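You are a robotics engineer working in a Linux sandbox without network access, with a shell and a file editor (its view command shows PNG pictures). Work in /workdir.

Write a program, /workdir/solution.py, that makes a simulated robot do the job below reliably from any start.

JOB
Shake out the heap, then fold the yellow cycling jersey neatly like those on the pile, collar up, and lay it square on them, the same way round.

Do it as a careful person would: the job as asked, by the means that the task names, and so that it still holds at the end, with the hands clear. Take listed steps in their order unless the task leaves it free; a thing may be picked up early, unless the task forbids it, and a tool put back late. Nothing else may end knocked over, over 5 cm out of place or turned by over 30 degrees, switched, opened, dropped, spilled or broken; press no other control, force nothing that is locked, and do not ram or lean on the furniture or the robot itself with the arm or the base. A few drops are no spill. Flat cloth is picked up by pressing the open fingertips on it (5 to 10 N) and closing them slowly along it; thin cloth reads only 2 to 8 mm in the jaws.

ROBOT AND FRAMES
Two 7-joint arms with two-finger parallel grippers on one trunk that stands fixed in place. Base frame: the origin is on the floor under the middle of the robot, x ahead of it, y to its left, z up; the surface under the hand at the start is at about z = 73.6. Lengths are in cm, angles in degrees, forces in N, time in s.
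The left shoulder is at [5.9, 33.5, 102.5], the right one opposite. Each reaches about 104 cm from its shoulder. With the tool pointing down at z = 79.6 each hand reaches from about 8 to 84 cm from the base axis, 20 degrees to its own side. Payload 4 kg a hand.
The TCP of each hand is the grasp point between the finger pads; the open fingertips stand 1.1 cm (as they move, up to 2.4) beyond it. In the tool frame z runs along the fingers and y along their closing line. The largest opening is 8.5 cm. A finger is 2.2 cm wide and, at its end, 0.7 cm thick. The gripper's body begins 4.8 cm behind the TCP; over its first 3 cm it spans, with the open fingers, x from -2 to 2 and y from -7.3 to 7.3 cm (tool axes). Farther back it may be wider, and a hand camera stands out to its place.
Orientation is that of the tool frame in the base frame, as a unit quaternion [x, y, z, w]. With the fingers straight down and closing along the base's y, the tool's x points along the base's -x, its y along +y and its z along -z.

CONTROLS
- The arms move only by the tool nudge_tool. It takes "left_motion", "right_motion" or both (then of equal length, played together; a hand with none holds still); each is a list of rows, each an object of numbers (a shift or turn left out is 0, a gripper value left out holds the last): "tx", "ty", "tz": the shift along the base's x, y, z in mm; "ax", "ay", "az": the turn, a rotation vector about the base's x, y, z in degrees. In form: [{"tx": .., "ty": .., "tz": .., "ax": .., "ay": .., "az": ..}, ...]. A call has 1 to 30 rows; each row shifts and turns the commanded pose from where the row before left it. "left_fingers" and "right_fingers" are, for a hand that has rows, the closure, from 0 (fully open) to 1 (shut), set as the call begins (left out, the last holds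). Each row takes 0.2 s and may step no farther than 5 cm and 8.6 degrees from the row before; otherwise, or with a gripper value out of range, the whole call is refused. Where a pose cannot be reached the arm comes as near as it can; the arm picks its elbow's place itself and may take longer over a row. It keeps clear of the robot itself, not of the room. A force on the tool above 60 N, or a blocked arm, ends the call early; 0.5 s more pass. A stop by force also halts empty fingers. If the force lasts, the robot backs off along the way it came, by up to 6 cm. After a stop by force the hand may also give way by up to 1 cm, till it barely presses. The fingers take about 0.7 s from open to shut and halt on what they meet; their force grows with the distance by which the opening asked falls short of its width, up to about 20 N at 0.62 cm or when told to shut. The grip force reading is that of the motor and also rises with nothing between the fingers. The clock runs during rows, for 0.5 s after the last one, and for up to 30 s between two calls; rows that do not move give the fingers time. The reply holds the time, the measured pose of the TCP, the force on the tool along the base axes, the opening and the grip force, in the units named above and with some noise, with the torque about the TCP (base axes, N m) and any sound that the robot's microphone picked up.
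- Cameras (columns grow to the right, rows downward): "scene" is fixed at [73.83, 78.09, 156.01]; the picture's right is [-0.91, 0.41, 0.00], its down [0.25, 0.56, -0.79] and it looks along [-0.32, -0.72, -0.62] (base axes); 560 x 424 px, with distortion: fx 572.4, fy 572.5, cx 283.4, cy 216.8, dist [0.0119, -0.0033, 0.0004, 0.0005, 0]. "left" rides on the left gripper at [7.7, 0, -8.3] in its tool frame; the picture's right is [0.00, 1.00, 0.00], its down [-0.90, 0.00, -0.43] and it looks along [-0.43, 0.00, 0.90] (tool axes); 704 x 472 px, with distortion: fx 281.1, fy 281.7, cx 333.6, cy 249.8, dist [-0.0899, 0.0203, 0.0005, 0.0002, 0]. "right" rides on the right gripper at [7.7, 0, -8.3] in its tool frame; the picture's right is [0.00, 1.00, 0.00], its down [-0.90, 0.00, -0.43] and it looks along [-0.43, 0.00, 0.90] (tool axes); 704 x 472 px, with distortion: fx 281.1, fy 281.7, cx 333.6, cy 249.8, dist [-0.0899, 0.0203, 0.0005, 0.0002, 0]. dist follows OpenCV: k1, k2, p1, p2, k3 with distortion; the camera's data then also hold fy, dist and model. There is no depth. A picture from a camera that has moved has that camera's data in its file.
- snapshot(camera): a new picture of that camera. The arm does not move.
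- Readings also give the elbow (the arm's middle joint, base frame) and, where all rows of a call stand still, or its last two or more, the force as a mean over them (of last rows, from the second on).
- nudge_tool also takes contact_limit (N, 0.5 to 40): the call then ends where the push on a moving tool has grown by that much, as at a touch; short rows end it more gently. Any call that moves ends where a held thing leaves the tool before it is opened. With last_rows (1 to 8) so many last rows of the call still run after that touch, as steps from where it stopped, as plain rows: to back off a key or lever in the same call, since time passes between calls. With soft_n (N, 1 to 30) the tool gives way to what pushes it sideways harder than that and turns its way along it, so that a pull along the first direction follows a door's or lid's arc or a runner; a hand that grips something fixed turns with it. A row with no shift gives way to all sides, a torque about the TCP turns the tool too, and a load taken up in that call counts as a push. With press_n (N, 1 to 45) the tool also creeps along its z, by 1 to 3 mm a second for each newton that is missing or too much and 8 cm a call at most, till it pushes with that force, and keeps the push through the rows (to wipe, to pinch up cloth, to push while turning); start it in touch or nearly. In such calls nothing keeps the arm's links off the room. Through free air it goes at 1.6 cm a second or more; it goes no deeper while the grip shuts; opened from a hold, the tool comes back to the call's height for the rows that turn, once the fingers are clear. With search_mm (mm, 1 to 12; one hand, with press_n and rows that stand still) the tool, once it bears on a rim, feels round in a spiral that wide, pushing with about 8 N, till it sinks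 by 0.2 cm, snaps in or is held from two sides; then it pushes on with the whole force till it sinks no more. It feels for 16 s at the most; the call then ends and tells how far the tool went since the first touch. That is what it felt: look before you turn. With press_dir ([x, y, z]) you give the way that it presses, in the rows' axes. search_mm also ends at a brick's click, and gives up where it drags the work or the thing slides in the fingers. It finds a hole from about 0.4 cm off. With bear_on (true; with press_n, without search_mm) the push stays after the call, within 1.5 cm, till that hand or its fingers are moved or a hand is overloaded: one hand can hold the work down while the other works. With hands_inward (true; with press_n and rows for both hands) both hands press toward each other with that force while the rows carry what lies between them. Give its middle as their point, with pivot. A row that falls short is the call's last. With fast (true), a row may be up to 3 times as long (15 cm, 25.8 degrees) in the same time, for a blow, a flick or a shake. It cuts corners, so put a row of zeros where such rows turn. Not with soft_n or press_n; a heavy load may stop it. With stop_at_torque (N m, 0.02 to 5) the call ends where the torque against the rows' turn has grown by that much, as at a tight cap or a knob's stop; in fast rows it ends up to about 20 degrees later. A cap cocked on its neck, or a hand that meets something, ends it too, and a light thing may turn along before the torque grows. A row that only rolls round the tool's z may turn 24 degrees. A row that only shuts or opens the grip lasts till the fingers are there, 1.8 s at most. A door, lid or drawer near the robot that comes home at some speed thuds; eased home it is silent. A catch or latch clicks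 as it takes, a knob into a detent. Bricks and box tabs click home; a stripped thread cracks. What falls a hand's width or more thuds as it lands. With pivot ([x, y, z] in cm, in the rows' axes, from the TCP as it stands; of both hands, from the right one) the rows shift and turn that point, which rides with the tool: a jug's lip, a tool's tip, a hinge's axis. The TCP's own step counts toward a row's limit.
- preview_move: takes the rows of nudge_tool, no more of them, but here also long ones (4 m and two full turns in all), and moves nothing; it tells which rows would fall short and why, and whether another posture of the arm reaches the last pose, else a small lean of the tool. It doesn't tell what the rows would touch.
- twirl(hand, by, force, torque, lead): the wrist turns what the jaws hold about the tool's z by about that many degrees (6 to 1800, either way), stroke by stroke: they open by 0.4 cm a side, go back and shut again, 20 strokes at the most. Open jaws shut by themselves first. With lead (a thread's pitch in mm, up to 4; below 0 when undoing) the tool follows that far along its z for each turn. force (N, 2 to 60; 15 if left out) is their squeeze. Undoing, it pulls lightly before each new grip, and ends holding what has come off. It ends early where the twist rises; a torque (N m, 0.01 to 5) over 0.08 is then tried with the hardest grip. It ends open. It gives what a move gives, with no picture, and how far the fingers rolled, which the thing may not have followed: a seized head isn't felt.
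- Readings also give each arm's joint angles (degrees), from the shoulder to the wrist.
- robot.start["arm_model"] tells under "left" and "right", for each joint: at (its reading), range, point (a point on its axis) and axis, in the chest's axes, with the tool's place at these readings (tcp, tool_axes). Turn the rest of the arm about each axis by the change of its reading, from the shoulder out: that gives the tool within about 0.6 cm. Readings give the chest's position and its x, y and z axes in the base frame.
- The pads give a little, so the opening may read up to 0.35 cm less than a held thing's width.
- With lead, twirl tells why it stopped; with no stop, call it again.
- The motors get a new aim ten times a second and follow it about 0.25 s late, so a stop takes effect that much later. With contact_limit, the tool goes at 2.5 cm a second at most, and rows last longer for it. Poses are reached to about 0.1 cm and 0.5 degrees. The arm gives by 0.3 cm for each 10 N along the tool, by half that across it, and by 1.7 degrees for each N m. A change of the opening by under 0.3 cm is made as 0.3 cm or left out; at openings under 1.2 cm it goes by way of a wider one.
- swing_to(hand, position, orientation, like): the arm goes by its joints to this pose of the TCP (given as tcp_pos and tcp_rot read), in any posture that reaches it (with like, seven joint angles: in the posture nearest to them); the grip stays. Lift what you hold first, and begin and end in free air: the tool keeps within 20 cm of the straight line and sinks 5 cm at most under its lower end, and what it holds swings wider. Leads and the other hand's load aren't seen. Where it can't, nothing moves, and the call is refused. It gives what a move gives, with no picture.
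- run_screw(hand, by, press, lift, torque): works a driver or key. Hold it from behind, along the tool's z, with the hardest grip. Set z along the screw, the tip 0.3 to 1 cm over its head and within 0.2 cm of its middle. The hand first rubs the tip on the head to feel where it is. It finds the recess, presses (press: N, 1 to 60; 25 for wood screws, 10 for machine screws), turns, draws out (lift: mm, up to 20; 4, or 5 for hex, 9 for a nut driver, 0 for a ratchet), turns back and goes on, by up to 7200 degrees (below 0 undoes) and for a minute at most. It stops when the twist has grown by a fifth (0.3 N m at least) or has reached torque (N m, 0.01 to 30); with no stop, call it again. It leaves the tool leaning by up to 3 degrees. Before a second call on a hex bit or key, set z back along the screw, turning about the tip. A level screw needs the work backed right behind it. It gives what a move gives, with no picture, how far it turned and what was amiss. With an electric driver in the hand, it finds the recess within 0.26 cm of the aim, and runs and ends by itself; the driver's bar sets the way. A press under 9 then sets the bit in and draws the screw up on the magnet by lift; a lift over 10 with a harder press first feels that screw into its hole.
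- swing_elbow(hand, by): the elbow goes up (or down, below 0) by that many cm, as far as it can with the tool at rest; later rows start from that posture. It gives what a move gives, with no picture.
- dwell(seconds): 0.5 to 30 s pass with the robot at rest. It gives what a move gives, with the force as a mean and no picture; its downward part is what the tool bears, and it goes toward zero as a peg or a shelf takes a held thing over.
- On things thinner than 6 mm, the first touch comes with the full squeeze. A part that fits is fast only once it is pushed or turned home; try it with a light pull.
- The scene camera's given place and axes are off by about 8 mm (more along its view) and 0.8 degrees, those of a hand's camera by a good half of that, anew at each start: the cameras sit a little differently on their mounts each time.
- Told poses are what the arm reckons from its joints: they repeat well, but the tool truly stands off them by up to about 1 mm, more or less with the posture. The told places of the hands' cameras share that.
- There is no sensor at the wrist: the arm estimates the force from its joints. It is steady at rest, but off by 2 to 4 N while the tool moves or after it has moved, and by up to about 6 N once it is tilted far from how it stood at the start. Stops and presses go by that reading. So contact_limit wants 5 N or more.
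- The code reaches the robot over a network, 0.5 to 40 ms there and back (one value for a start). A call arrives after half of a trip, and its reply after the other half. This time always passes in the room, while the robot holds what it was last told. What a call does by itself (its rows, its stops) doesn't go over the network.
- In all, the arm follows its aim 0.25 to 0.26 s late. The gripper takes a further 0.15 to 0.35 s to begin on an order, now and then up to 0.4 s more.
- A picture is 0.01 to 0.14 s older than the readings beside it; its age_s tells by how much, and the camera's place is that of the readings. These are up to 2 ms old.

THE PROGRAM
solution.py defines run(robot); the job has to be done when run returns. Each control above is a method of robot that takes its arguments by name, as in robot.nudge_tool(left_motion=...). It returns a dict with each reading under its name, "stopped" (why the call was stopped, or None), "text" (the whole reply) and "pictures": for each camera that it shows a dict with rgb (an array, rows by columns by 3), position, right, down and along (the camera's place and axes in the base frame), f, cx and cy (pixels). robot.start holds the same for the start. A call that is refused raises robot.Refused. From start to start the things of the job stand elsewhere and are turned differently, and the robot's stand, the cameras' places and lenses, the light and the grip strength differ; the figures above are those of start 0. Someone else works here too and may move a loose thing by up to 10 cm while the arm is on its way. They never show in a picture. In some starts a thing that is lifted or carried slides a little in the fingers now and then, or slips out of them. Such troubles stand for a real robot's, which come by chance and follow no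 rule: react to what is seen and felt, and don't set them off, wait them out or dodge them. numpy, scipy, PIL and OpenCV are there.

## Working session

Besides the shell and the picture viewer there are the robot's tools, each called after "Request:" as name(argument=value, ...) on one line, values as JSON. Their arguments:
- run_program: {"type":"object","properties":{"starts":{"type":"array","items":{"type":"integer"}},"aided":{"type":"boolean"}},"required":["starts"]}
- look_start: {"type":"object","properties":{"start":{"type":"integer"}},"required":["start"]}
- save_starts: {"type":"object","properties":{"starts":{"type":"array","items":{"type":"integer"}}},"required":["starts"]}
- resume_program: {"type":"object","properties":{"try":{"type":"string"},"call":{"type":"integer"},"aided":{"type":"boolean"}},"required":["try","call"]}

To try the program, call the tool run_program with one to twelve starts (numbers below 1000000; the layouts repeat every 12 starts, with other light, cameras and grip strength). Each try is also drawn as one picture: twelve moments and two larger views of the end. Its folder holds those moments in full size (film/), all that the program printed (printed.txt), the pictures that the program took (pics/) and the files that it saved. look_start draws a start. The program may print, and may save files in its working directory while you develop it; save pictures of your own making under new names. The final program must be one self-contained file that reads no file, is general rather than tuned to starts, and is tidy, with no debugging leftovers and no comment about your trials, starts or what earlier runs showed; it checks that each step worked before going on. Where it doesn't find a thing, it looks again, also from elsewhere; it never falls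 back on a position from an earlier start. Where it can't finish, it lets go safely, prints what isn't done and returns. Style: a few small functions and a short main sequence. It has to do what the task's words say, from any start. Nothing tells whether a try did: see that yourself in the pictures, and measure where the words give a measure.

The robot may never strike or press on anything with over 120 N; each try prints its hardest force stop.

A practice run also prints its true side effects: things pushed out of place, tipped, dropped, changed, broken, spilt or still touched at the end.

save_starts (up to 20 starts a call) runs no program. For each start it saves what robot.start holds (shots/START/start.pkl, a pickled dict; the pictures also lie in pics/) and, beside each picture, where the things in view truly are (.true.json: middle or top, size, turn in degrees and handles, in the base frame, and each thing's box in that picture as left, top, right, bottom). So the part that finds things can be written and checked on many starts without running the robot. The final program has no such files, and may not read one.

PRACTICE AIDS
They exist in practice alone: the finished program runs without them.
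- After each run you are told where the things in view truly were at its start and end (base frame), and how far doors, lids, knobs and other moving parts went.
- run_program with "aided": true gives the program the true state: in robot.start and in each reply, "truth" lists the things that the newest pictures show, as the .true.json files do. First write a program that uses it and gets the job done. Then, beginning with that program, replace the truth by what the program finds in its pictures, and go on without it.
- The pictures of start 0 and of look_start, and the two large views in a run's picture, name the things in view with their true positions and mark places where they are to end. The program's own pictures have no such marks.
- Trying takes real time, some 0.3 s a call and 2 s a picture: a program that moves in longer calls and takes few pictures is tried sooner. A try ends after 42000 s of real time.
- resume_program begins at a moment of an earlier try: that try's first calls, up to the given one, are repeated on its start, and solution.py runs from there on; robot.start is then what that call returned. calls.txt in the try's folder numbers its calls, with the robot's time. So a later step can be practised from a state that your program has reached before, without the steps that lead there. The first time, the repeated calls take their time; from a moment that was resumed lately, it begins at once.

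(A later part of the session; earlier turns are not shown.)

```bash
cd /workdir/dev; cat p0_*.py p1_*.py p2_*.py p3_*.py
```

```text
"""Shake out a crumpled yellow jersey, fold it like those on the pile and lay it on them.

Lengths are in cm and angles in degrees, in the robot's base frame.
"""
from contextlib import suppress
from functools import partial
from itertools import combinations, product
from types import SimpleNamespace

import cv2
import numpy as np
from scipy import ndimage
from scipy.optimize import least_squares
from scipy.spatial import cKDTree
from scipy.spatial.distance import cdist
from scipy.spatial.transform import Rotation

HANDS = ("left", "right")
SIDE = {"left": 1.0, "right": -1.0}
UP = np.array([0.0, 0.0, 1.0])

UPPER_ARM, FOREARM, WRIST_TO_TCP = 42.1, 31.4, 31.0
SHOULDER = {hand: np.array([5.9, 33.5 * SIDE[hand], 102.5]) for hand in HANDS}
CAMERA_AT, VIEW_TILT = np.array([7.7, 0.0, -8.3]), 9.0
CAMERA_AXES = np.array([[0.0, 1.0, 0.0], [-0.9, 0.0, -0.43], [-0.43, 0.0, 0.9]])
MOUNT_SPREAD = np.array([0.35, 0.35, 0.5, 0.35, 0.35, 0.35, 0.02])
FULL_OPENING, HELD_ABOVE_TIPS = 8.5, 1.8
STACK_DIP = 9.0
PINCH_FORCE, TAUT_FORCE = 8.0, 4.5
SWING_ROOM, NEAREST_WORK, FARTHEST_WORK = 19.0, 30.5, 86.0
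ROUGH_TABLE_HEIGHT, ROUGH_PILE_HEIGHT = 74.0, 3.5
CREASE_LIMIT, PACKET_LIMITS, PILE_LIMITS = 2.5, (1.8, 1.6, 2.4), (2.4, 3.6, 1.45, 3.0)
TIME_ALLOWED = 3500.0

CELL = 0.25
MAP_X, MAP_Y = np.arange(115, 10, -CELL), np.arange(115, -85, -CELL)
MAP = np.stack(np.meshgrid(MAP_X, MAP_Y, indexing="ij"), -1)


class Setback(Exception):
    """A step did not work; the jersey has to be looked at anew."""


class Unfinished(Exception):
    """The job cannot be finished."""


# ---------------------------------------------------------------- plane geometry

def norm(v):
    return np.linalg.norm(v, axis=-1)


def unit(v):
    v = np.asarray(v, float)
    return v / np.maximum(norm(v), 1e-9)[..., None]


def direction(angle):
    return np.stack([np.cos(np.radians(angle)), np.sin(np.radians(angle))], -1)


def bearing(v):
    return np.degrees(np.arctan2(v[..., 1], v[..., 0]))


def wrap(angle, period=360.0):
    return (angle + period / 2) % period - period / 2


class Frame:
    """A place and heading on the table."""

    def __init__(self, origin, angle):
        self.origin, self.angle = np.asarray(origin, float), wrap(float(angle))
        self.axes = direction(np.array([angle, angle + 90.0]))

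    def world(self, points):
        return self.origin + np.asarray(points, float) @ self.axes

    def local(self, points):
        return (np.asarray(points, float) - self.origin) @ self.axes.T


# ---------------------------------------------------------------- pictures to maps

def take_picture(reply, hand):
    """A hand camera's picture with its pose and lens."""
    shot = reply["pictures"][hand]
    return SimpleNamespace(
        hand=hand, rgb=np.asarray(shot["rgb"], np.uint8), position=np.asarray(shot["position"], float),
        axes=np.array([shot["right"], shot["down"], shot["along"]], float),
        focal=np.array([shot["f"], shot.get("fy", shot["f"])]), centre=np.array([shot["cx"], shot["cy"]]),
        dist=shot.get("dist", np.zeros(5)))


def project(picture, points, mount):
    """Pixels of points in space; mount holds the camera's shift, turn and change of focal length from those told."""
    local = (points - picture.position) @ picture.axes.T - mount[:3]
    local = local @ Rotation.from_rotvec(mount[3:6], degrees=True).as_matrix()
    flat = np.clip(local[..., :2] / np.maximum(local[..., 2:], 1e-3), -3, 3)
    k1, k2, p1, p2, k3 = picture.dist
    r2 = (flat ** 2).sum(-1, keepdims=True)
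    gain = 1 + r2 * (k1 + r2 * (k2 + r2 * k3)) + 2 * (flat @ [p2, p1])[..., None]
    return (flat * gain + r2 * [p2, p1]) * picture.focal * (1 + mount[6]) + picture.centre


def disc(radius):
    return cv2.getStructuringElement(cv2.MORPH_ELLIPSE, (2 * round(radius / CELL) + 1,) * 2)


def grow(mask, radius):
    """The mask widened by radius, or narrowed if that is negative."""
    change = cv2.dilate if radius > 0 else cv2.erode
    return change(mask.astype(np.uint8), disc(abs(radius))) > 0


def area(mask):
    return mask.sum() * CELL ** 2


def blobs(mask, least):
    """The connected parts of at least that area, largest first."""
    labels, _ = ndimage.label(mask)
    sizes = np.bincount(labels.ravel())[1:] * CELL ** 2
    return [labels == i + 1 for i in np.argsort(-sizes) if sizes[i] >= least]


def outline(mask, spacing=0.5):
    """Evenly spaced points round the mask, counter-clockwise."""
    rings, _ = cv2.findContours(mask.astype(np.uint8), cv2.RETR_EXTERNAL, cv2.CHAIN_APPROX_NONE)
    ring = max(rings, key=len)[:, 0]
    points = ndimage.gaussian_filter1d(MAP[ring[:, 1], ring[:, 0]], 1.2, axis=0, mode="wrap")
    run = np.r_[0, np.cumsum(norm(np.diff(points, axis=0)))]
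    return np.column_stack([np.interp(np.arange(0, run[-1], spacing), run, p) for p in points.T])


def top_view(picture, height, mount):
    """The picture as a map of the plane at that height: colours, what is in sight, cloth, print."""
    points = np.dstack([MAP, np.full(MAP.shape[:2], height)])
    pixels = project(picture, points, mount).astype(np.float32)
    rgb = cv2.remap(picture.rgb, pixels, None, cv2.INTER_LINEAR, borderMode=cv2.BORDER_REPLICATE)
    rays = (points - picture.position) @ picture.axes.T @ CAMERA_AXES
    at_jaws = CAMERA_AT + rays * ((CAMERA_AT[0] - 1.1) / np.maximum(-rays[..., :1], 1e-6))
    hidden = (at_jaws[..., 2] < 2.3) & ((abs(at_jaws[..., 1]) > 3.0) | (at_jaws[..., 2] < -2.6))
    seen = ((pixels > 1) & (pixels < np.array(picture.rgb.shape[1::-1]) - 2)).all(-1) & ~hidden
    rgb = cv2.GaussianBlur(rgb.astype(np.float32), (0, 0), 0.7) + 1
    cloth, ink, table = find_yellow(rgb, seen)
    return SimpleNamespace(rgb=rgb, seen=seen, cloth=cloth, ink=ink, table=table)


def spread_over(values, mask, width):
    """The values inside the mask, smoothed and continued over the whole map."""
    weighted = np.dstack([values * mask[..., None], mask]).astype(np.float32)
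    small = cv2.resize(weighted, None, fx=CELL, fy=CELL, interpolation=cv2.INTER_AREA)
    small = sum(cv2.GaussianBlur(small, (0, 0), width * 3 ** i) * 0.02 ** i for i in range(3))
    return cv2.resize(small[..., :-1] / (small[..., -1:] + 1e-12), mask.shape[::-1])


def solid(mask):
    """The mask without gaps, holes and specks."""
    mask = sum(blobs(mask, 3), np.zeros_like(mask))
    mask = ndimage.binary_fill_holes(grow(grow(mask, 0.5), -0.5))
    return sum(blobs(grow(grow(mask, -0.5), 0.5), 12), np.zeros_like(mask))


def brightest_yellow(rgb, seen):
    """The strongly yellow parts, cut at the level that gives them the sharpest rim."""
    red, green, blue = np.moveaxis(rgb, -1, 0)
    score = np.maximum(green - blue, 0) ** 2 / np.maximum(red, green)
    slope, inner = ndimage.gaussian_gradient_magnitude(score, 1.0), grow(seen, -1)
    masks = [solid(seen & (score > level)) for level in np.percentile(score[seen], 99.5) * np.arange(0.3, 0.85, 0.05)]
    rims = [mask & inner & ~grow(mask, -CELL) for mask in masks]
    sharp = np.array([slope[rim].sum() / (rim.sum() + 1) for rim in rims])
    return masks[np.argmax(sharp >= 0.9 * sharp.max())]


def find_yellow(rgb, seen):
    """Masks of the cloth, of the grey print on it and of the table round it."""
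    red, green, blue = np.moveaxis(rgb, -1, 0)
    colour = np.dstack([1 - blue / green, green / red, np.log(green)])
    sure = cloth = brightest_yellow(rgb, seen)
    ink = table = np.zeros_like(seen)
    for _ in range(2):
        clear = seen & ~grow(cloth, 1.5)
        around = clear & (ndimage.distance_transform_edt(~cloth) * CELL < 8)
        if not grow(cloth, -1).any() or not around.any():
            break
        table = clear & (abs(colour - np.median(colour[around], 0)) < [0.2, 0.1, 0.8]).all(-1)
        change = colour - spread_over(colour, table, 3)
        table &= (abs(change) < [0.1, 0.06, 0.6]).all(-1)
        change = colour - spread_over(colour, table, 3)
        usual = np.median(colour[cloth], 0)
        ink = seen & grow(grow(cloth, 2), -3) & (colour[..., 0] < 0.7 * usual[0]) & (colour[..., 2] < usual[2] - 0.1)
        inside, outside = change[grow(cloth & ~ink, -0.5)], change[around & table]
        gap = inside.mean(0) - outside.mean(0)
        weights = np.linalg.solve(np.cov(inside.T) + np.cov(outside.T) + np.diag([2e-4, 4e-4, 2e-2]), gap)
        likeness = (change - outside.mean(0)) @ weights / (gap @ weights)
        glare = (change[..., 2] > max(0.3, 0.7 * gap[2])) & (change[..., 0] > -0.05) & (green - blue > 50)
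        cloth = solid(seen & grow(sure, 6) & ((likeness > 0.5) | ink | glare))
        cloth = ndimage.binary_propagation(cloth & sure, mask=cloth)
    return cloth, ink & cloth, table


# ---------------------------------------------------------------- shapes on the map

def prints(ink):
    """The patches that a print covers."""
    return blobs(ndimage.binary_fill_holes(grow(ink, 0.75)), 50)


def find_print(ink, mask):
    """The middle of the print on that cloth, whole or not, or None."""
    return next((MAP[patch].mean(0) for patch in prints(ink & grow(mask, -0.5))), None)


def find_emblem(view, near=None):
    """The middle of the round print if all of it is in sight, else None."""
    best = None
    for patch in prints(view.ink):
        ring = outline(grow(grow(patch, -3), 3) if grow(patch, -3).any() else patch)
        middle = ring.mean(0)
        radii = norm(ring - middle)
        if radii.std() < 0.06 * radii.mean() and view.seen[grow(patch, 0.5)].all():
            if near is None or norm(middle - near) < (12 if best is None else norm(best - near)):
                best = middle
    return best


def fit_rectangle(mask, angle=None):
    """Frame and size of the rectangle along the middles of the mask's sides, its x nearest to angle."""
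    ring = outline(mask, CELL)
    middle, _, turn = cv2.minAreaRect(ring.astype(np.float32))
    frame = Frame(middle, turn if angle is None else angle + wrap(turn - angle, 90))
    size = np.ptp(frame.local(ring), axis=0)
    for _ in range(3):
        points, places, slopes, weights = frame.local(ring), np.zeros((2, 2)), [], []
        for axis, end in product((0, 1), (0, 1)):
            side = points[((points[:, axis] > 0) == end) & (abs(points[:, 1 - axis]) < 0.4 * size[1 - axis])]
            if len(side) < 4:
                return frame, size
            places[axis, end] = np.median(side[:, axis])
            slopes.append(np.polyfit(side[:, 1 - axis], side[:, axis], 1)[0] * (2 * axis - 1))
            weights.append(size[1 - axis] ** 3)
        size = places[:, 1] - places[:, 0]
        frame = Frame(frame.world(places.mean(1)), frame.angle + np.degrees(np.average(slopes, weights=weights)))
    return frame, size


def sticks_out(mask):
    """How far any part stands beyond the mask's own rectangle."""
    frame, size = fit_rectangle(mask)
    return (abs(frame.local(outline(mask))) - size / 2).max()


def box_mask(frame, size, margin=0.0):
    return (abs(frame.local(MAP)) < np.asarray(size) / 2 + margin).all(-1)


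def find_tips(mask, radius, bluntest=160):
    """The outline's corners: place, the way into the cloth and index on the outline."""
    ring, cells = outline(mask), MAP[::2, ::2][mask[::2, ::2]]
    near = cKDTree(cells).query_ball_point(ring, radius)
    angles = np.array([len(n) for n in near]) * (2 * CELL) ** 2 / (np.pi * radius ** 2) * 360
    angles = ndimage.gaussian_filter1d(angles, 1.0, mode="wrap")
    peaks = np.flatnonzero((angles == ndimage.minimum_filter1d(angles, 17, mode="wrap")) & (angles < bluntest))
    return [SimpleNamespace(at=ring[i], inward=unit(cells[near[i]].mean(0) - ring[i]), index=i) for i in peaks]


def find_limb(mask, allowed):
    """The end of the largest part that sticks out of a heap, if possible in the allowed area, as a tip."""
    depth = ndimage.distance_transform_edt(mask) * CELL
    core = depth > 0.75 * depth.max()
    beyond = ndimage.distance_transform_edt(~core) * CELL - 0.75 * depth.max()
    limb = max(blobs(mask & allowed & (beyond > 0), 0) or [mask], key=lambda part: beyond[part].sum())
    middle = MAP[limb].mean(0)
    inward = unit(MAP[core][norm(MAP[core] - middle).argmin()] - middle)
    return SimpleNamespace(at=middle + inward * ((MAP[limb] - middle) @ inward).min(), inward=inward)


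def find_hem(mask, width):
    """The straight end between two parallel sides, as a frame whose x points out of the cloth, or None."""
    ring, best, least = outline(mask), None, 1.0
    for a, b in product(find_tips(mask, 4, bluntest=168), repeat=2):
        span, count = norm(b.at - a.at), (b.index - a.index) % len(ring)
        if abs(span - width) > 0.17 * width or count > len(ring) - 60:
            continue
        frame = Frame((a.at + b.at) / 2, bearing(b.at - a.at) - 90)
        points = frame.local(np.roll(ring, -a.index, 0))
        left, right = points[count:count + 30, 1], points[:-31:-1, 1]
        flaw = max(abs(points[:count, 0]).max() / 2.5, abs(left - right - span - 1.5).max() / 6, abs(left + right).max() / 12)
        if flaw < least:
            best, least = frame, flaw
    return best


def rim(ring, axis, side, across):
    """The outline's last coordinate along an axis toward one side, where the other coordinate is `across`."""
    off = abs(ring[:, 1 - axis] - across)
    return side * (side * ring[off < off.min() + 0.75, axis]).max()


def is_straight(mask, start, end):
    """Whether the outline runs straight from one of its points to another."""
    ring = Frame(start, bearing(end - start)).local(outline(mask))
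    outward = -np.sign(ring[:, 1].mean())
    return np.ptp([rim(ring, 1, outward, along) for along in np.linspace(1, norm(end - start) - 1, 25)]) < 2.3


def find_neck(ring):
    """The middle between the collar's two points, which span the largest notch at the outline's -x end."""
    end = ring[:, 0].min()
    hull = cv2.convexHull(ring[ring[:, 0] < end + 5].astype(np.float32))[:, 0].astype(float)
    middles = (hull + np.roll(hull, 1, 0)) / 2
    return middles[np.argmax(cdist(middles, ring).min(1) * norm(middles - hull) * (middles[:, 0] < end + 2.2))]


def measure_body(mask, angle, creased=()):
    """The jersey's frame (on the hem, x away from the neck), its outline in that frame and its length.

    The axis runs from the neck along the sides that are creased already, or else through the middle of the hem.
    """
    ring, body = outline(mask), Frame([0, 0], angle)
    for _ in range(3):
        neck = Frame(body.world(find_neck(body.local(ring))), body.angle)
        points = neck.local(ring)
        length = max(rim(points, 0, 1, 0), 1)
        places = np.linspace(0.15, 0.93, 16) * length
        sides = {side: np.array([rim(points, 1, side, place) for place in places]) for side in (1, -1)}
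        slopes = [np.polyfit(places, sides[side], 1)[0] for side in creased] or ((sides[1] + sides[-1]) / 2 / places)[-6:]
        angle = neck.angle + np.degrees(np.arctan(np.mean(slopes)))
        body = Frame(neck.origin + length * direction(angle), angle)
    return body, body.local(ring), length


def find_near_edge(views):
    """The table's edge next to the robot, as a frame whose x points across the table."""
    points = []
    for view in views:
        top = grow(grow(view.table | grow(view.cloth, 2), -1.5), 1.5)
        points.append(MAP[top & np.roll(grow(view.seen, -0.5) & ~top, -1, 0)])
    points, angles, steps = np.vstack(points), np.arange(-30, 30, 0.5), np.arange(10, 60, 0.25)
    votes = np.array([np.histogram(points @ direction(angle), steps)[0] for angle in angles], float)
    i, j = np.unravel_index(ndimage.gaussian_filter1d(votes, 2).argmax(), votes.shape)
    return Frame(steps[j] * direction(angles[i]), angles[i])


def calibrate(pictures, emblem):
    """Both cameras' mount errors and the emblem's place in space, from many pictures of it, and whether these agree."""
    mounts = {hand: 0 * MOUNT_SPREAD for hand in HANDS}
    for _ in range(2):
        sightings = []
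        for picture in pictures:
            middle = find_emblem(top_view(picture, emblem[2], mounts[picture.hand]), emblem[:2])
            if middle is not None:
                sightings.append((picture, project(picture, np.r_[middle, emblem[2]], mounts[picture.hand])))

        def errors(x):
            mount = dict(zip(HANDS, x[3:].reshape(2, -1) * MOUNT_SPREAD))
            misses = [(project(picture, x[:3], mount[picture.hand]) - pixel) / 0.5 for picture, pixel in sightings]
            return np.concatenate([(x[:3] - emblem) / 5, x[3:], *misses])

        fit = least_squares(errors, np.r_[emblem, np.zeros(2 * len(MOUNT_SPREAD))], loss="soft_l1", f_scale=3)
        emblem, mounts = fit.x[:3], dict(zip(HANDS, fit.x[3:].reshape(2, -1) * MOUNT_SPREAD))
    return mounts, emblem, len(sightings) >= 7 and abs(fit.fun).max() < 6


# ---------------------------------------------------------------- arms

def tool(yaw, tilt=(0.0, 0.0)):
    """The hand pointing down with its camera toward yaw, then tilted to point along tilt (degrees in x, y)."""
    tilt = np.asarray(tilt, float)
    tip = Rotation.from_rotvec(np.stack([tilt[..., 1], -tilt[..., 0], 0 * tilt[..., 0]], -1), degrees=True)
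    return tip * Rotation.from_rotvec(np.multiply.outer(yaw, UP), degrees=True) * Rotation.from_quat([1, 0, 0, 0])


def slope(rotation):
    """How far the hand leans from pointing straight down."""
    return np.degrees(np.arcsin(norm(rotation.apply(UP)[:2])))


def heading(hand, point):
    return bearing(np.asarray(point)[..., :2] - SHOULDER[hand][:2])


def fingertip(opening):
    """How far the fingertips stand beyond the TCP."""
    return 2.4 + 5.7 * (np.cos(np.arcsin(opening / 11.4 - 0.105)) - 0.9945)


def drop(rotation, opening):
    """How far the lowest corner of the fingertips lies below the TCP."""
    return abs(rotation.inv().apply(UP)) @ [1.1, opening / 2 + 0.7, fingertip(opening)]


def posture(hand, position, rotation):
    """Elbow-up joint angles for tool poses, points along the arm, and the wrist's place from the shoulder."""
    position = np.atleast_2d(position)
    wrist = position - rotation.apply([0, 0, WRIST_TO_TCP])
    out = wrist - SHOULDER[hand]
    span, swing = np.clip(norm(out), 20, UPPER_ARM + FOREARM - 0.1), bearing(out)
    bend = np.degrees(np.arccos((span ** 2 - UPPER_ARM ** 2 - FOREARM ** 2) / (2 * UPPER_ARM * FOREARM)))
    rise = np.arccos((span ** 2 + UPPER_ARM ** 2 - FOREARM ** 2) / (2 * UPPER_ARM * span))
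    dip = np.degrees(np.arctan2(norm(out[:, :2]), out[:, 2]) - rise)
    elbow = SHOULDER[hand] + Rotation.from_euler("ZY", np.c_[swing, dip], degrees=True).apply(UPPER_ARM * UP)
    forearm = Rotation.from_euler("ZY", np.c_[swing, dip + bend], degrees=True)
    roll, pitch, twist = (forearm.inv() * rotation * Rotation.from_quat([0, 0, 1, 0])).as_euler("ZYZ", degrees=True).T
    joints = np.c_[-SIDE[hand] * swing, dip, 0 * dip, bend, SIDE[hand] * roll, pitch, SIDE[hand] * twist]
    links = ((position, wrist), (wrist, elbow), (elbow, SHOULDER[hand]))
    body = [a + (b - a) * share for a, b in links for share in (0.25, 0.5, 0.75, 1.0)]
    body += [position + rotation.apply(part) for part in ([5.5, 0, -8.5], [4, 0, -17])]
    return joints, np.stack(body, 1), out


def strain(joints, out):
    """How far postures lie beyond what the arm does with ease."""
    def over(value, limit):
        return np.maximum(value - limit, 0)
    return (6 * over(norm(out), 68) + 40 * over(norm(out), 71.5) + 5 * over(33, norm(out)) + 40 * over(27, norm(out))
            + 4 * over(17, norm(out[:, :2])) + 4 * over(joints[:, 5], 110) + 4 * over(abs(joints[:, 6]), 155))


def choose_poses(options):
    """From each hand's (positions, rotations, costs), the cheapest station that keeps the arms apart, its indices and cost."""
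    costs, bodies, picks = [], [], []
    for hand in HANDS:
        positions, rotations, cost = options.get(hand, (*parked()[hand], 0.0))
        joints, body, out = posture(hand, positions, rotations)
        cost = cost + strain(joints, out)
        keep = np.argsort(cost)[:70]
        costs.append(cost[keep])
        bodies.append(body[keep].astype(np.float32))
        picks.append(keep)
    gaps = cdist(*(body.reshape(-1, 3) for body in bodies)).reshape(bodies[0].shape[:2] + bodies[1].shape[:2])
    total = costs[0][:, None] + costs[1] + 20 * np.maximum(13 - gaps.min((1, 3)), 0)
    best = np.unravel_index(total.argmin(), total.shape)
    picks = {hand: keep[i] for hand, keep, i in zip(HANDS, picks, best) if hand in options}
    return {hand: (options[hand][0][i], options[hand][1][i]) for hand, i in picks.items()}, picks, total.min()


def shifted(station, shift):
    return {hand: (position + shift, rotation) for hand, (position, rotation) in station.items()}


def gap(station):
    """How near the two arms come to each other."""
    return cdist(*(posture(hand, *station[hand])[1][0] for hand in HANDS)).min()


def parted(station):
    """The station with each hand moved to its own side till the arms have room to swing."""
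    for shift in range(0, 20, 2):
        apart = {hand: (position + [0, shift * SIDE[hand], 0], rotation) for hand, (position, rotation) in station.items()}
        if gap(apart) > SWING_ROOM:
            break
    return apart


def raised(sideways, lean, ahead=40.0):
    """A station high over the table."""
    return {hand: (np.array([ahead, sideways * SIDE[hand], 130.0]), tool(0, (lean, 0))) for hand in HANDS}


def parked():
    return raised(56, 12, 32)


def row(shift=(0, 0, 0), turn=(0, 0, 0)):
    return dict(zip(("tx", "ty", "tz", "ax", "ay", "az"), np.r_[10.0 * np.asarray(shift), turn].tolist()))


class Arms:
    """Both arms; a station is a dict that gives some hands a pose (position, rotation)."""

    def __init__(self, robot):
        self.robot, self.state = robot, dict(robot.start)
        self.aim = {hand: self.pose(hand) for hand in HANDS}

    def call(self, control, **arguments):
        reply = getattr(self.robot, control)(**arguments)
        self.state.update(reply)
        return reply

    def pose(self, hand):
        return np.array(self.state[hand + "_tcp_pos"], float), Rotation.from_quat(self.state[hand + "_tcp_rot"])

    def is_late(self):
        return self.state["time_s"] - self.robot.start["time_s"] > TIME_ALLOWED

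    def is_shut(self, hand):
        return self.state[hand + "_gripper_width"] < 2.0

    def holds(self, hand, least=0.1):
        return self.is_shut(hand) and self.state[hand + "_gripper_width"] > least

    def picture(self, hand):
        self.call("snapshot", camera=hand)
        return take_picture(self.state, hand)

    def follow(self, stations, step=4.8, opening=None, **options):
        """Go through the stations in straight lines; returns why the move was stopped, if it was."""
        rows = {hand: [] for hand in stations[0]}
        for station in stations:
            legs = {hand: (position - self.aim[hand][0], (rotation * self.aim[hand][1].inv()).as_rotvec(degrees=True))
                    for hand, (position, rotation) in station.items()}
            count = int(max(1, *(np.ceil(max(norm(shift) / step, norm(turn) / 8)) for shift, turn in legs.values())))
            for hand, (shift, turn) in legs.items():
                rows[hand] += [row(shift / count, turn / count)] * count
            self.aim.update(station)
        if opening is not None:
            options.update({hand + "_fingers": float(1 - opening / FULL_OPENING) for hand in rows})
        stopped = None
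        while any(rows.values()) and not stopped:
            motions = {hand + "_motion": part[:30] for hand, part in rows.items()}
            stopped = self.call("nudge_tool", **motions, **options)["stopped"]
            rows = {hand: part[30:] for hand, part in rows.items()}
        aim_lost = stopped or "press_n" in options
        if not aim_lost and not all(self.is_at(hand, *self.aim[hand]) for hand in rows):
            self.call("dwell", seconds=1.5)
        for hand in rows:
            if aim_lost or not self.is_at(hand, *self.aim[hand]):
                self.aim[hand] = self.pose(hand)
        return stopped

    def shifted(self, hands, shift=(0, 0, 0)):
        return shifted({hand: self.aim[hand] for hand in hands}, shift)

    def is_at(self, hand, position, rotation):
        at, turned = self.pose(hand)
        return norm(at - position) < 1 and np.degrees((turned * rotation.inv()).magnitude()) < 4

    def swing(self, hand, position, rotation):
        """Swing one empty hand to a pose with its elbow up; tells whether it got there."""
        try:
            if not self.is_at(hand, position, rotation):
                self.call("swing_to", hand=hand, position=position.tolist(), orientation=rotation.as_quat().tolist(),
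                          like=posture(hand, position, rotation)[0][0].tolist())
                self.aim[hand] = self.pose(hand)
        except self.robot.Refused:
            return False
        return self.is_at(hand, position, rotation)

    def travel(self, station):
        """Bring empty hands as near to a station in free air as leaves them room; a hand with no place in it is parked."""
        station = parted({**parked(), **station})
        if gap(self.aim) < SWING_ROOM:
            self.follow([parted(self.aim)])
        room = {hand: gap({**self.aim, hand: station[hand]}) for hand in HANDS}
        order = sorted(HANDS, key=room.get, reverse=True)
        if room[order[0]] < 16 or not all(self.swing(hand, *station[hand]) for hand in order):
            for goal, hand in product((parked(), station), order[::-1]):
                self.swing(hand, *goal[hand])
        if not all(self.is_at(hand, *station[hand]) for hand in HANDS) and self.follow([station]):
            raise Setback("the hands could not get to their places")
```

```bash
cd /workdir/dev; cat p4_*.py p5_*.py
```

```text
# ---------------------------------------------------------------- looking round

CALIBRATION_VIEWS = ((56, 28, 0, 0), (42, 20, -65, 0), (42, 0, -65, 22), (42, 0, 65, 22), (42, 20, 65, 0), (42, 0, 0, 0))


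def eye_pose(hand, target, height, short, turn=0.0):
    """A pose whose camera sees the target past the fingers, from that far above and about `short` before it."""
    way, ranges = heading(hand, target), np.arange(30.0, 90.0)
    pitches = np.degrees(np.arctan2(norm(target[:2] - SHOULDER[hand][:2]) - ranges, height))
    rotations = tool(way + turn, VIEW_TILT * direction(way + turn) + np.outer(pitches, direction(way)))
    cameras = np.c_[SHOULDER[hand][:2] + np.outer(ranges, direction(way)), np.full(len(ranges), target[2] + height)]
    positions = cameras - rotations.apply(CAMERA_AT)
    joints, _, out = posture(hand, positions, rotations)
    best = np.argmin(abs(ranges + short - norm(target[:2] - SHOULDER[hand][:2])) + strain(joints, out))
    return positions[best], rotations[best]


class Scene:
    """What is known of the table and the pile, and the means to look at the jersey."""

    def __init__(self, arms):
        self.arms = arms
        self.mounts = {hand: 0 * MOUNT_SPREAD for hand in HANDS}
        self.height = ROUGH_TABLE_HEIGHT
        self.edge = self.bare = self.side = None
        self.pile = self.size = self.emblem = self.jersey_at = None

    def view(self, picture, above):
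        return top_view(picture, self.height + above, self.mounts[picture.hand])

    def survey(self):
        """Find the table, the pile and the heap, feel the table's height and measure the pile."""
        pictures = [take_picture(self.arms.state, hand) for hand in HANDS]
        for sideways, lean in ((32, 12), (14, 30), (48, 25)):
            self.arms.travel(raised(sideways, lean))
            pictures += [self.arms.picture(hand) for hand in HANDS]
            if self.find_things(pictures):
                break
        else:
            raise Unfinished("the heap and the pile were not both found")
        self.feel_table()
        for higher in (0, 4, 8):
            if self.calibrate_on_pile(higher):
                break
        if not self.measure_pile():
            raise Unfinished("the pile could not be measured")

    def find_things(self, pictures):
        """Tell the pile, the heap and the bare table apart; returns whether all are in the pictures."""
        tops = [self.view(picture, ROUGH_PILE_HEIGHT) for picture in pictures[-2:]]
        things = [grow(core, 3.5) for core in blobs(grow(agreed(tops), -3.5), 12)]
        emblems = [middle for middle in map(find_emblem, tops) if middle is not None]
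        piles = [thing for thing in things if any(norm(MAP[thing] - middle).min() < 1 for middle in emblems)]
        if len(things) < 2 or not piles:
            return False
        pile = max(piles, key=lambda thing: area(thing) / np.prod(cv2.minAreaRect(np.float32(outline(thing)))[1]))
        heap = next(thing for thing in things if thing is not pile)
        self.pile, self.size = fit_rectangle(pile)
        self.emblem = np.r_[min(emblems, key=lambda middle: norm(middle - self.pile.origin)), self.height]
        self.jersey_at = MAP[heap].mean(0)
        level = [self.view(picture, 0) for picture in pictures]
        self.edge = find_near_edge(level)
        self.side = np.sign((self.jersey_at - self.pile.origin) @ self.edge.axes[1])
        votes = sum(view.table * 1.0 - (view.seen & ~view.table & ~grow(view.cloth, 4)) for view in level)
        free = ((votes > 0) | grow(heap | pile, 6)) & (self.edge.local(MAP)[..., 0] > 0)
        self.bare = ~sum(blobs(grow(grow(~free, -0.25), 0.25), 6), grow(heap | pile, 4))
        return grow(self.bare, -9).any()

    def feel_table(self):
        spots = MAP[grow(self.bare, -9)]
        hand = HANDS[int(self.jersey_at[1] < self.pile.origin[1])]
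        spot = spots[np.argmin(norm(spots - self.jersey_at) + 2 * abs(norm(spots - SHOULDER[hand][:2]) - 50))]
        rotation = tool(heading(hand, spot))
        self.arms.travel({hand: (np.r_[spot, self.height + 18], rotation)})
        self.arms.follow([{hand: (np.r_[spot, self.height + 5], rotation)}], opening=FULL_OPENING)
        self.arms.follow([{hand: (np.r_[spot, self.height - 3], rotation)}], contact_limit=6)
        self.arms.follow([self.arms.shifted([hand])] * 3, press_n=7)
        self.height = self.arms.pose(hand)[0][2] - fingertip(FULL_OPENING)
        self.arms.follow([self.arms.shifted([hand], 18 * UP)])

    def calibrate_on_pile(self, higher):
        """Look at the pile's emblem from several sides, which shows its height and how the cameras are mounted."""
        pictures, target = [], np.r_[self.pile.origin, self.height]
        for hand in sorted(HANDS, key=lambda hand: -norm(target - SHOULDER[hand])):
            outward = np.r_[direction(heading(hand, target)), 0]
            for height, short, turn, off_centre in CALIBRATION_VIEWS:
                self.arms.travel({hand: eye_pose(hand, target - off_centre * outward, height + higher, short, turn)})
                pictures.append(self.arms.picture(hand))
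        self.emblem[2] = self.height + ROUGH_PILE_HEIGHT
        mounts, emblem, agrees = calibrate(pictures, self.emblem)
        if agrees:
            self.mounts, self.emblem = mounts, emblem
        return agrees

    def view_pile(self, above, higher=0):
        """The pile from straight above, mapped at that height over its top, and the cloth that is of one piece with it."""
        target = np.r_[self.pile.origin, self.height]
        hand = min(HANDS, key=lambda hand: norm(target - SHOULDER[hand]))
        self.arms.travel({hand: eye_pose(hand, target, 42 + higher, 0)})
        view = self.view(self.arms.picture(hand), self.emblem[2] - self.height + above)
        return view, ndimage.binary_propagation(view.cloth & box_mask(self.pile, self.size, -5), mask=view.cloth)

    def measure_pile(self):
        """Find the pile's size and frame, x toward the collar; tells whether its top was in sight."""
        for higher in (0, 7, 14):
            view, pile = self.view_pile(-1, higher)
            middle = find_emblem(view, self.emblem[:2])
            if middle is not None and pile.any():
                self.emblem[:2], pile = middle, pile & box_mask(self.pile, self.size, 3.5)
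                self.pile, self.size = fit_rectangle(pile, bearing(MAP[pile].mean(0) - middle))
                return True
        return False

    def track_pile(self, pictures):
        """Follow the pile by its emblem, in case someone has moved it."""
        picture = min(pictures, key=lambda picture: norm(picture.position[:2] - self.emblem[:2]))
        middle = find_emblem(self.view(picture, self.emblem[2] - self.height), self.emblem[:2])
        if middle is not None and norm(middle - self.emblem[:2]) > 4:
            self.pile = Frame(self.pile.origin + middle - self.emblem[:2], self.pile.angle)
            self.emblem[:2] = middle

    def look(self, above=0.7):
        """The jersey on the table as both hand cameras see it, mapped at that height."""
        for attempt in range(4):
            self.arms.follow([self.arms.shifted(HANDS)], opening=FULL_OPENING)
            self.arms.travel({hand: eye_pose(hand, np.r_[self.jersey_at, self.height], 58, 28) for hand in HANDS})
            pictures = [self.arms.picture(hand) for hand in HANDS]
            self.track_pile(pictures)
            sight = self.find_jersey(pictures, above)
            if sight is None:
                self.jersey_at = self.edge.world([30, 25 * (attempt - 1)])
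                continue
            self.jersey_at = MAP[sight.mask].mean(0)
            if sight.whole or attempt > 1:
                return sight
        raise Setback("the jersey is not to be seen on the table")

    def find_jersey(self, pictures, above):
        views = [self.view(picture, above) for picture in pictures]
        elsewhere = ~box_mask(self.pile, self.size, 2) & (self.edge.local(MAP)[..., 0] > -4)
        parts = blobs(grow(grow(agreed(views) & elsewhere, -0.75), 0.75), 100)
        if not parts:
            return None
        seen, cloth, ink = np.any([(view.seen, view.cloth, view.ink) for view in views], 0)
        return SimpleNamespace(mask=parts[0], bulk=cloth, whole=seen[grow(parts[0], 1)].all(), emblem=find_print(ink, parts[0]))

    def is_clear(self, points):
        """Whether fingers can be set down there: on the table and away from the pile."""
        return (self.edge.local(points)[..., 0] > 1) & (abs(self.pile.local(points)) > self.size / 2 + 3.8).any(-1)


def agreed(views):
    """Where all the views that see a place find cloth."""
    return np.any([view.cloth for view in views], 0) & np.all([view.cloth | ~view.seen for view in views], 0)


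# ---------------------------------------------------------------- pinching and carrying cloth

TILTS = np.array([tilt for tilt in product(np.arange(-72.0, 73, 6), repeat=2) if np.hypot(*tilt) <= 75])


def grip(at, closing, path, slack=1.5, dip=0.0, hinge=(0.0, 0.0)):
    """A pinch at a place on the table, the jaws closing along a bearing, and the way to carry it.

    The path lists (place of the fingertips, turn of the cloth so far, wished tilt of the hand).
    Each degree that the jaws close off the bearing costs `slack`; `dip` lowers the finger that closes
    along it; and the hand keeps the lean that it has along the direction `hinge`.
    """
    return SimpleNamespace(at=np.asarray(at, float), closing=closing, path=path, slack=slack, dip=dip, hinge=np.array(hinge))


def pinch_options(hand, hold, opening):
    """Poses that put both open fingertips on the cloth, with their costs; their yaws; the fingers' edge that touches."""
    off, flip, lean = np.array(list(product(np.arange(-90, 90, 10), (0, 180), np.arange(-20, 56, 5)))).T
    yaw = hold.closing + 90 + off + flip
    dip = tool(0, hold.dip * direction(hold.closing + off)) * tool(0).inv()
    rotations = dip * tool(yaw, lean[:, None] * direction(yaw))
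    touching = np.c_[-np.clip(lean / 20, -1.1, 1.1), 0 * lean, fingertip(opening) + 0 * lean]
    positions = hold.at - rotations.apply(touching) + (opening / 2 + 0.7) * np.sin(np.radians(hold.dip)) * UP
    twist = wrap(yaw - heading(hand, hold.at))
    twists = np.array([twist + turn - heading(hand, place) + heading(hand, hold.at) for place, turn, _ in hold.path])
    twist = np.maximum(abs(twists).max(0), abs(twist))
    camera_under = np.maximum(-(direction(yaw) * hold.path[-1][2]).sum(-1), 0)
    cost = hold.slack * abs(off) + abs(lean) + 0.05 * twist + 3 * np.maximum(twist - 135, 0) + 0.3 * camera_under
    return (positions, rotations, cost), yaw, touching[:, 0]


def carry_options(hold, stop, pinched, yaw, edge):
    """Poses that bring the held cloth to a stop of its path, the fingertips no lower than that, with their costs."""
    place, turn, wish = stop
    rotations, lean = tool(yaw + turn, TILTS), pinched.apply(UP)[:2] @ hold.hinge
    positions = place - rotations.apply([edge, 0, fingertip(0)])
    positions[:, :2] += HELD_ABOVE_TIPS * np.outer(rotations.apply(UP)[:, :2] @ hold.hinge - lean, hold.hinge)
    positions[:, 2] = place[2] + drop(rotations, 0)
    low = hold.at[2] + 5.5 - (positions + rotations.apply(CAMERA_AT))[:, 2]
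    return positions, rotations, 0.5 * norm(TILTS - wish - hold.hinge * np.degrees(lean)) + 30 * np.maximum(low, 0)


def plan_for(holds, opening):
    """The stations that carry out each hand's grip, the pinch first, and what they cost."""
    options, yaws, edges = {}, {}, {}
    for hand, hold in holds.items():
        options[hand], yaws[hand], edges[hand] = pinch_options(hand, hold, opening)
    start, picks, cost = choose_poses(options)
    steps = [choose_poses({hand: carry_options(holds[hand], stop, start[hand][1], yaws[hand][picks[hand]], edges[hand][picks[hand]])
                           for hand, stop in zip(holds, stops)})
             for stops in zip(*(hold.path for hold in holds.values()))]
    return SimpleNamespace(stations=[start] + [step[0] for step in steps], cost=cost + max(step[2] for step in steps),
                           hands=list(holds), holds=holds, opening=opening)


def plan(grips, opening=4.5):
    """The easiest way to share the grips between the hands."""
    return min((plan_for(dict(zip(hands, grips)), opening) for hands in (HANDS, HANDS[::-1])), key=lambda way: way.cost)


def has_moved(scene, sight, hand, at):
    """Whether the hovering hand sees the jersey elsewhere than it lay."""
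    view = scene.view(scene.arms.picture(hand), 0.7)
    gone = view.table & grow(sight.mask, -1.5)
    come = view.cloth & ~grow(sight.bulk, 3) & (norm(MAP - at[:2]) < 9)
    return area((gone | come) & scene.is_clear(MAP)) > 15


def pinch(scene, way, sight, hover=12.0, thickness=0.6, least=0.1):
    """Press the open fingertips on the cloth and close them; tells whether all the hands hold it."""
    arms, start, press = scene.arms, way.stations[0], {"press_n": PINCH_FORCE, "press_dir": [0, 0, -1]}
    arms.travel(shifted(start, hover * UP))
    if sight and any(has_moved(scene, sight, hand, hold.at) for hand, hold in way.holds.items()):
        return False
    stopped = arms.follow([shifted(start, (thickness + height) * UP) for height in (6, 4, 2, 0.8, 0)], opening=way.opening)
    for _ in range(3):
        stopped = stopped or arms.follow([arms.shifted(way.hands)] * 4, **press)
        if all(arms.state[hand + "_ft_force"][2] > 0.7 * PINCH_FORCE for hand in way.hands):
            break
    stopped = stopped or arms.follow([arms.shifted(way.hands)], opening=0, **press)
    if not stopped and all(arms.holds(hand, least) for hand in way.hands):
        return True
    let_go(arms, way.hands)
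    return False


def carry(arms, stations, **options):
    """Take the cloth through the stations, raising the elbows if they hold each other up, and see that it is still held."""
    stopped = arms.follow(stations, **options)
    if not stopped and any(norm(arms.aim[hand][0] - position) > 2 for hand, (position, _) in stations[-1].items()):
        for hand in stations[-1]:
            with suppress(arms.robot.Refused):
                arms.call("swing_elbow", hand=hand, by=15)
        stopped = arms.follow(stations[-1:], step=3)
    if stopped or not all(arms.holds(hand) for hand in stations[-1]):
        raise Setback(stopped or "the cloth slipped out of the jaws")


def pull_taut(arms, hand, span):
    """Draw one hand away from the other, to that span or till the cloth pulls, and ease off; returns the hand's shift."""
    start = arms.aim[hand][0]
    away = SIDE[hand] * (arms.aim["left"][0] - arms.aim["right"][0])
    arms.follow([arms.shifted([hand], np.clip(span - norm(away), 1, 10) * unit(away))], contact_limit=TAUT_FORCE)
    carry(arms, [{**arms.shifted(HANDS), **arms.shifted([hand], -2 * unit(away))}])
    return arms.aim[hand][0] - start


def shake(arms, hands):
    """Jerk the hanging cloth down and up so that its folds fall out."""
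    carry(arms, [arms.shifted(hands, -5 * UP), arms.shifted(hands)] * 3, step=15, fast=True)


def let_go(arms, hands, opening=4.5):
    """Open the jaws and draw the hands off the cloth."""
    arms.follow([arms.shifted(hands)], opening=opening)
    clear = {hand: (arms.aim[hand][0] - arms.aim[hand][1].apply(4 * UP), arms.aim[hand][1]) for hand in hands}
    arms.follow([clear, shifted(clear, 9 * UP)])


def stroke_over(arms, way, opening=2.5):
    """Open the jaws and stroke the edge that stood in them over, the lower fingertips no deeper than they were."""
    level = {hand: (position + (drop(rotation, opening) - drop(rotation, 0) + slope(rotation) / 70) * UP, rotation)
             for hand, (position, rotation) in arms.aim.items()}
    arms.follow([arms.shifted(HANDS)], opening=opening)
    arms.follow([level, shifted(level, np.r_[way, 0])], step=2)
```

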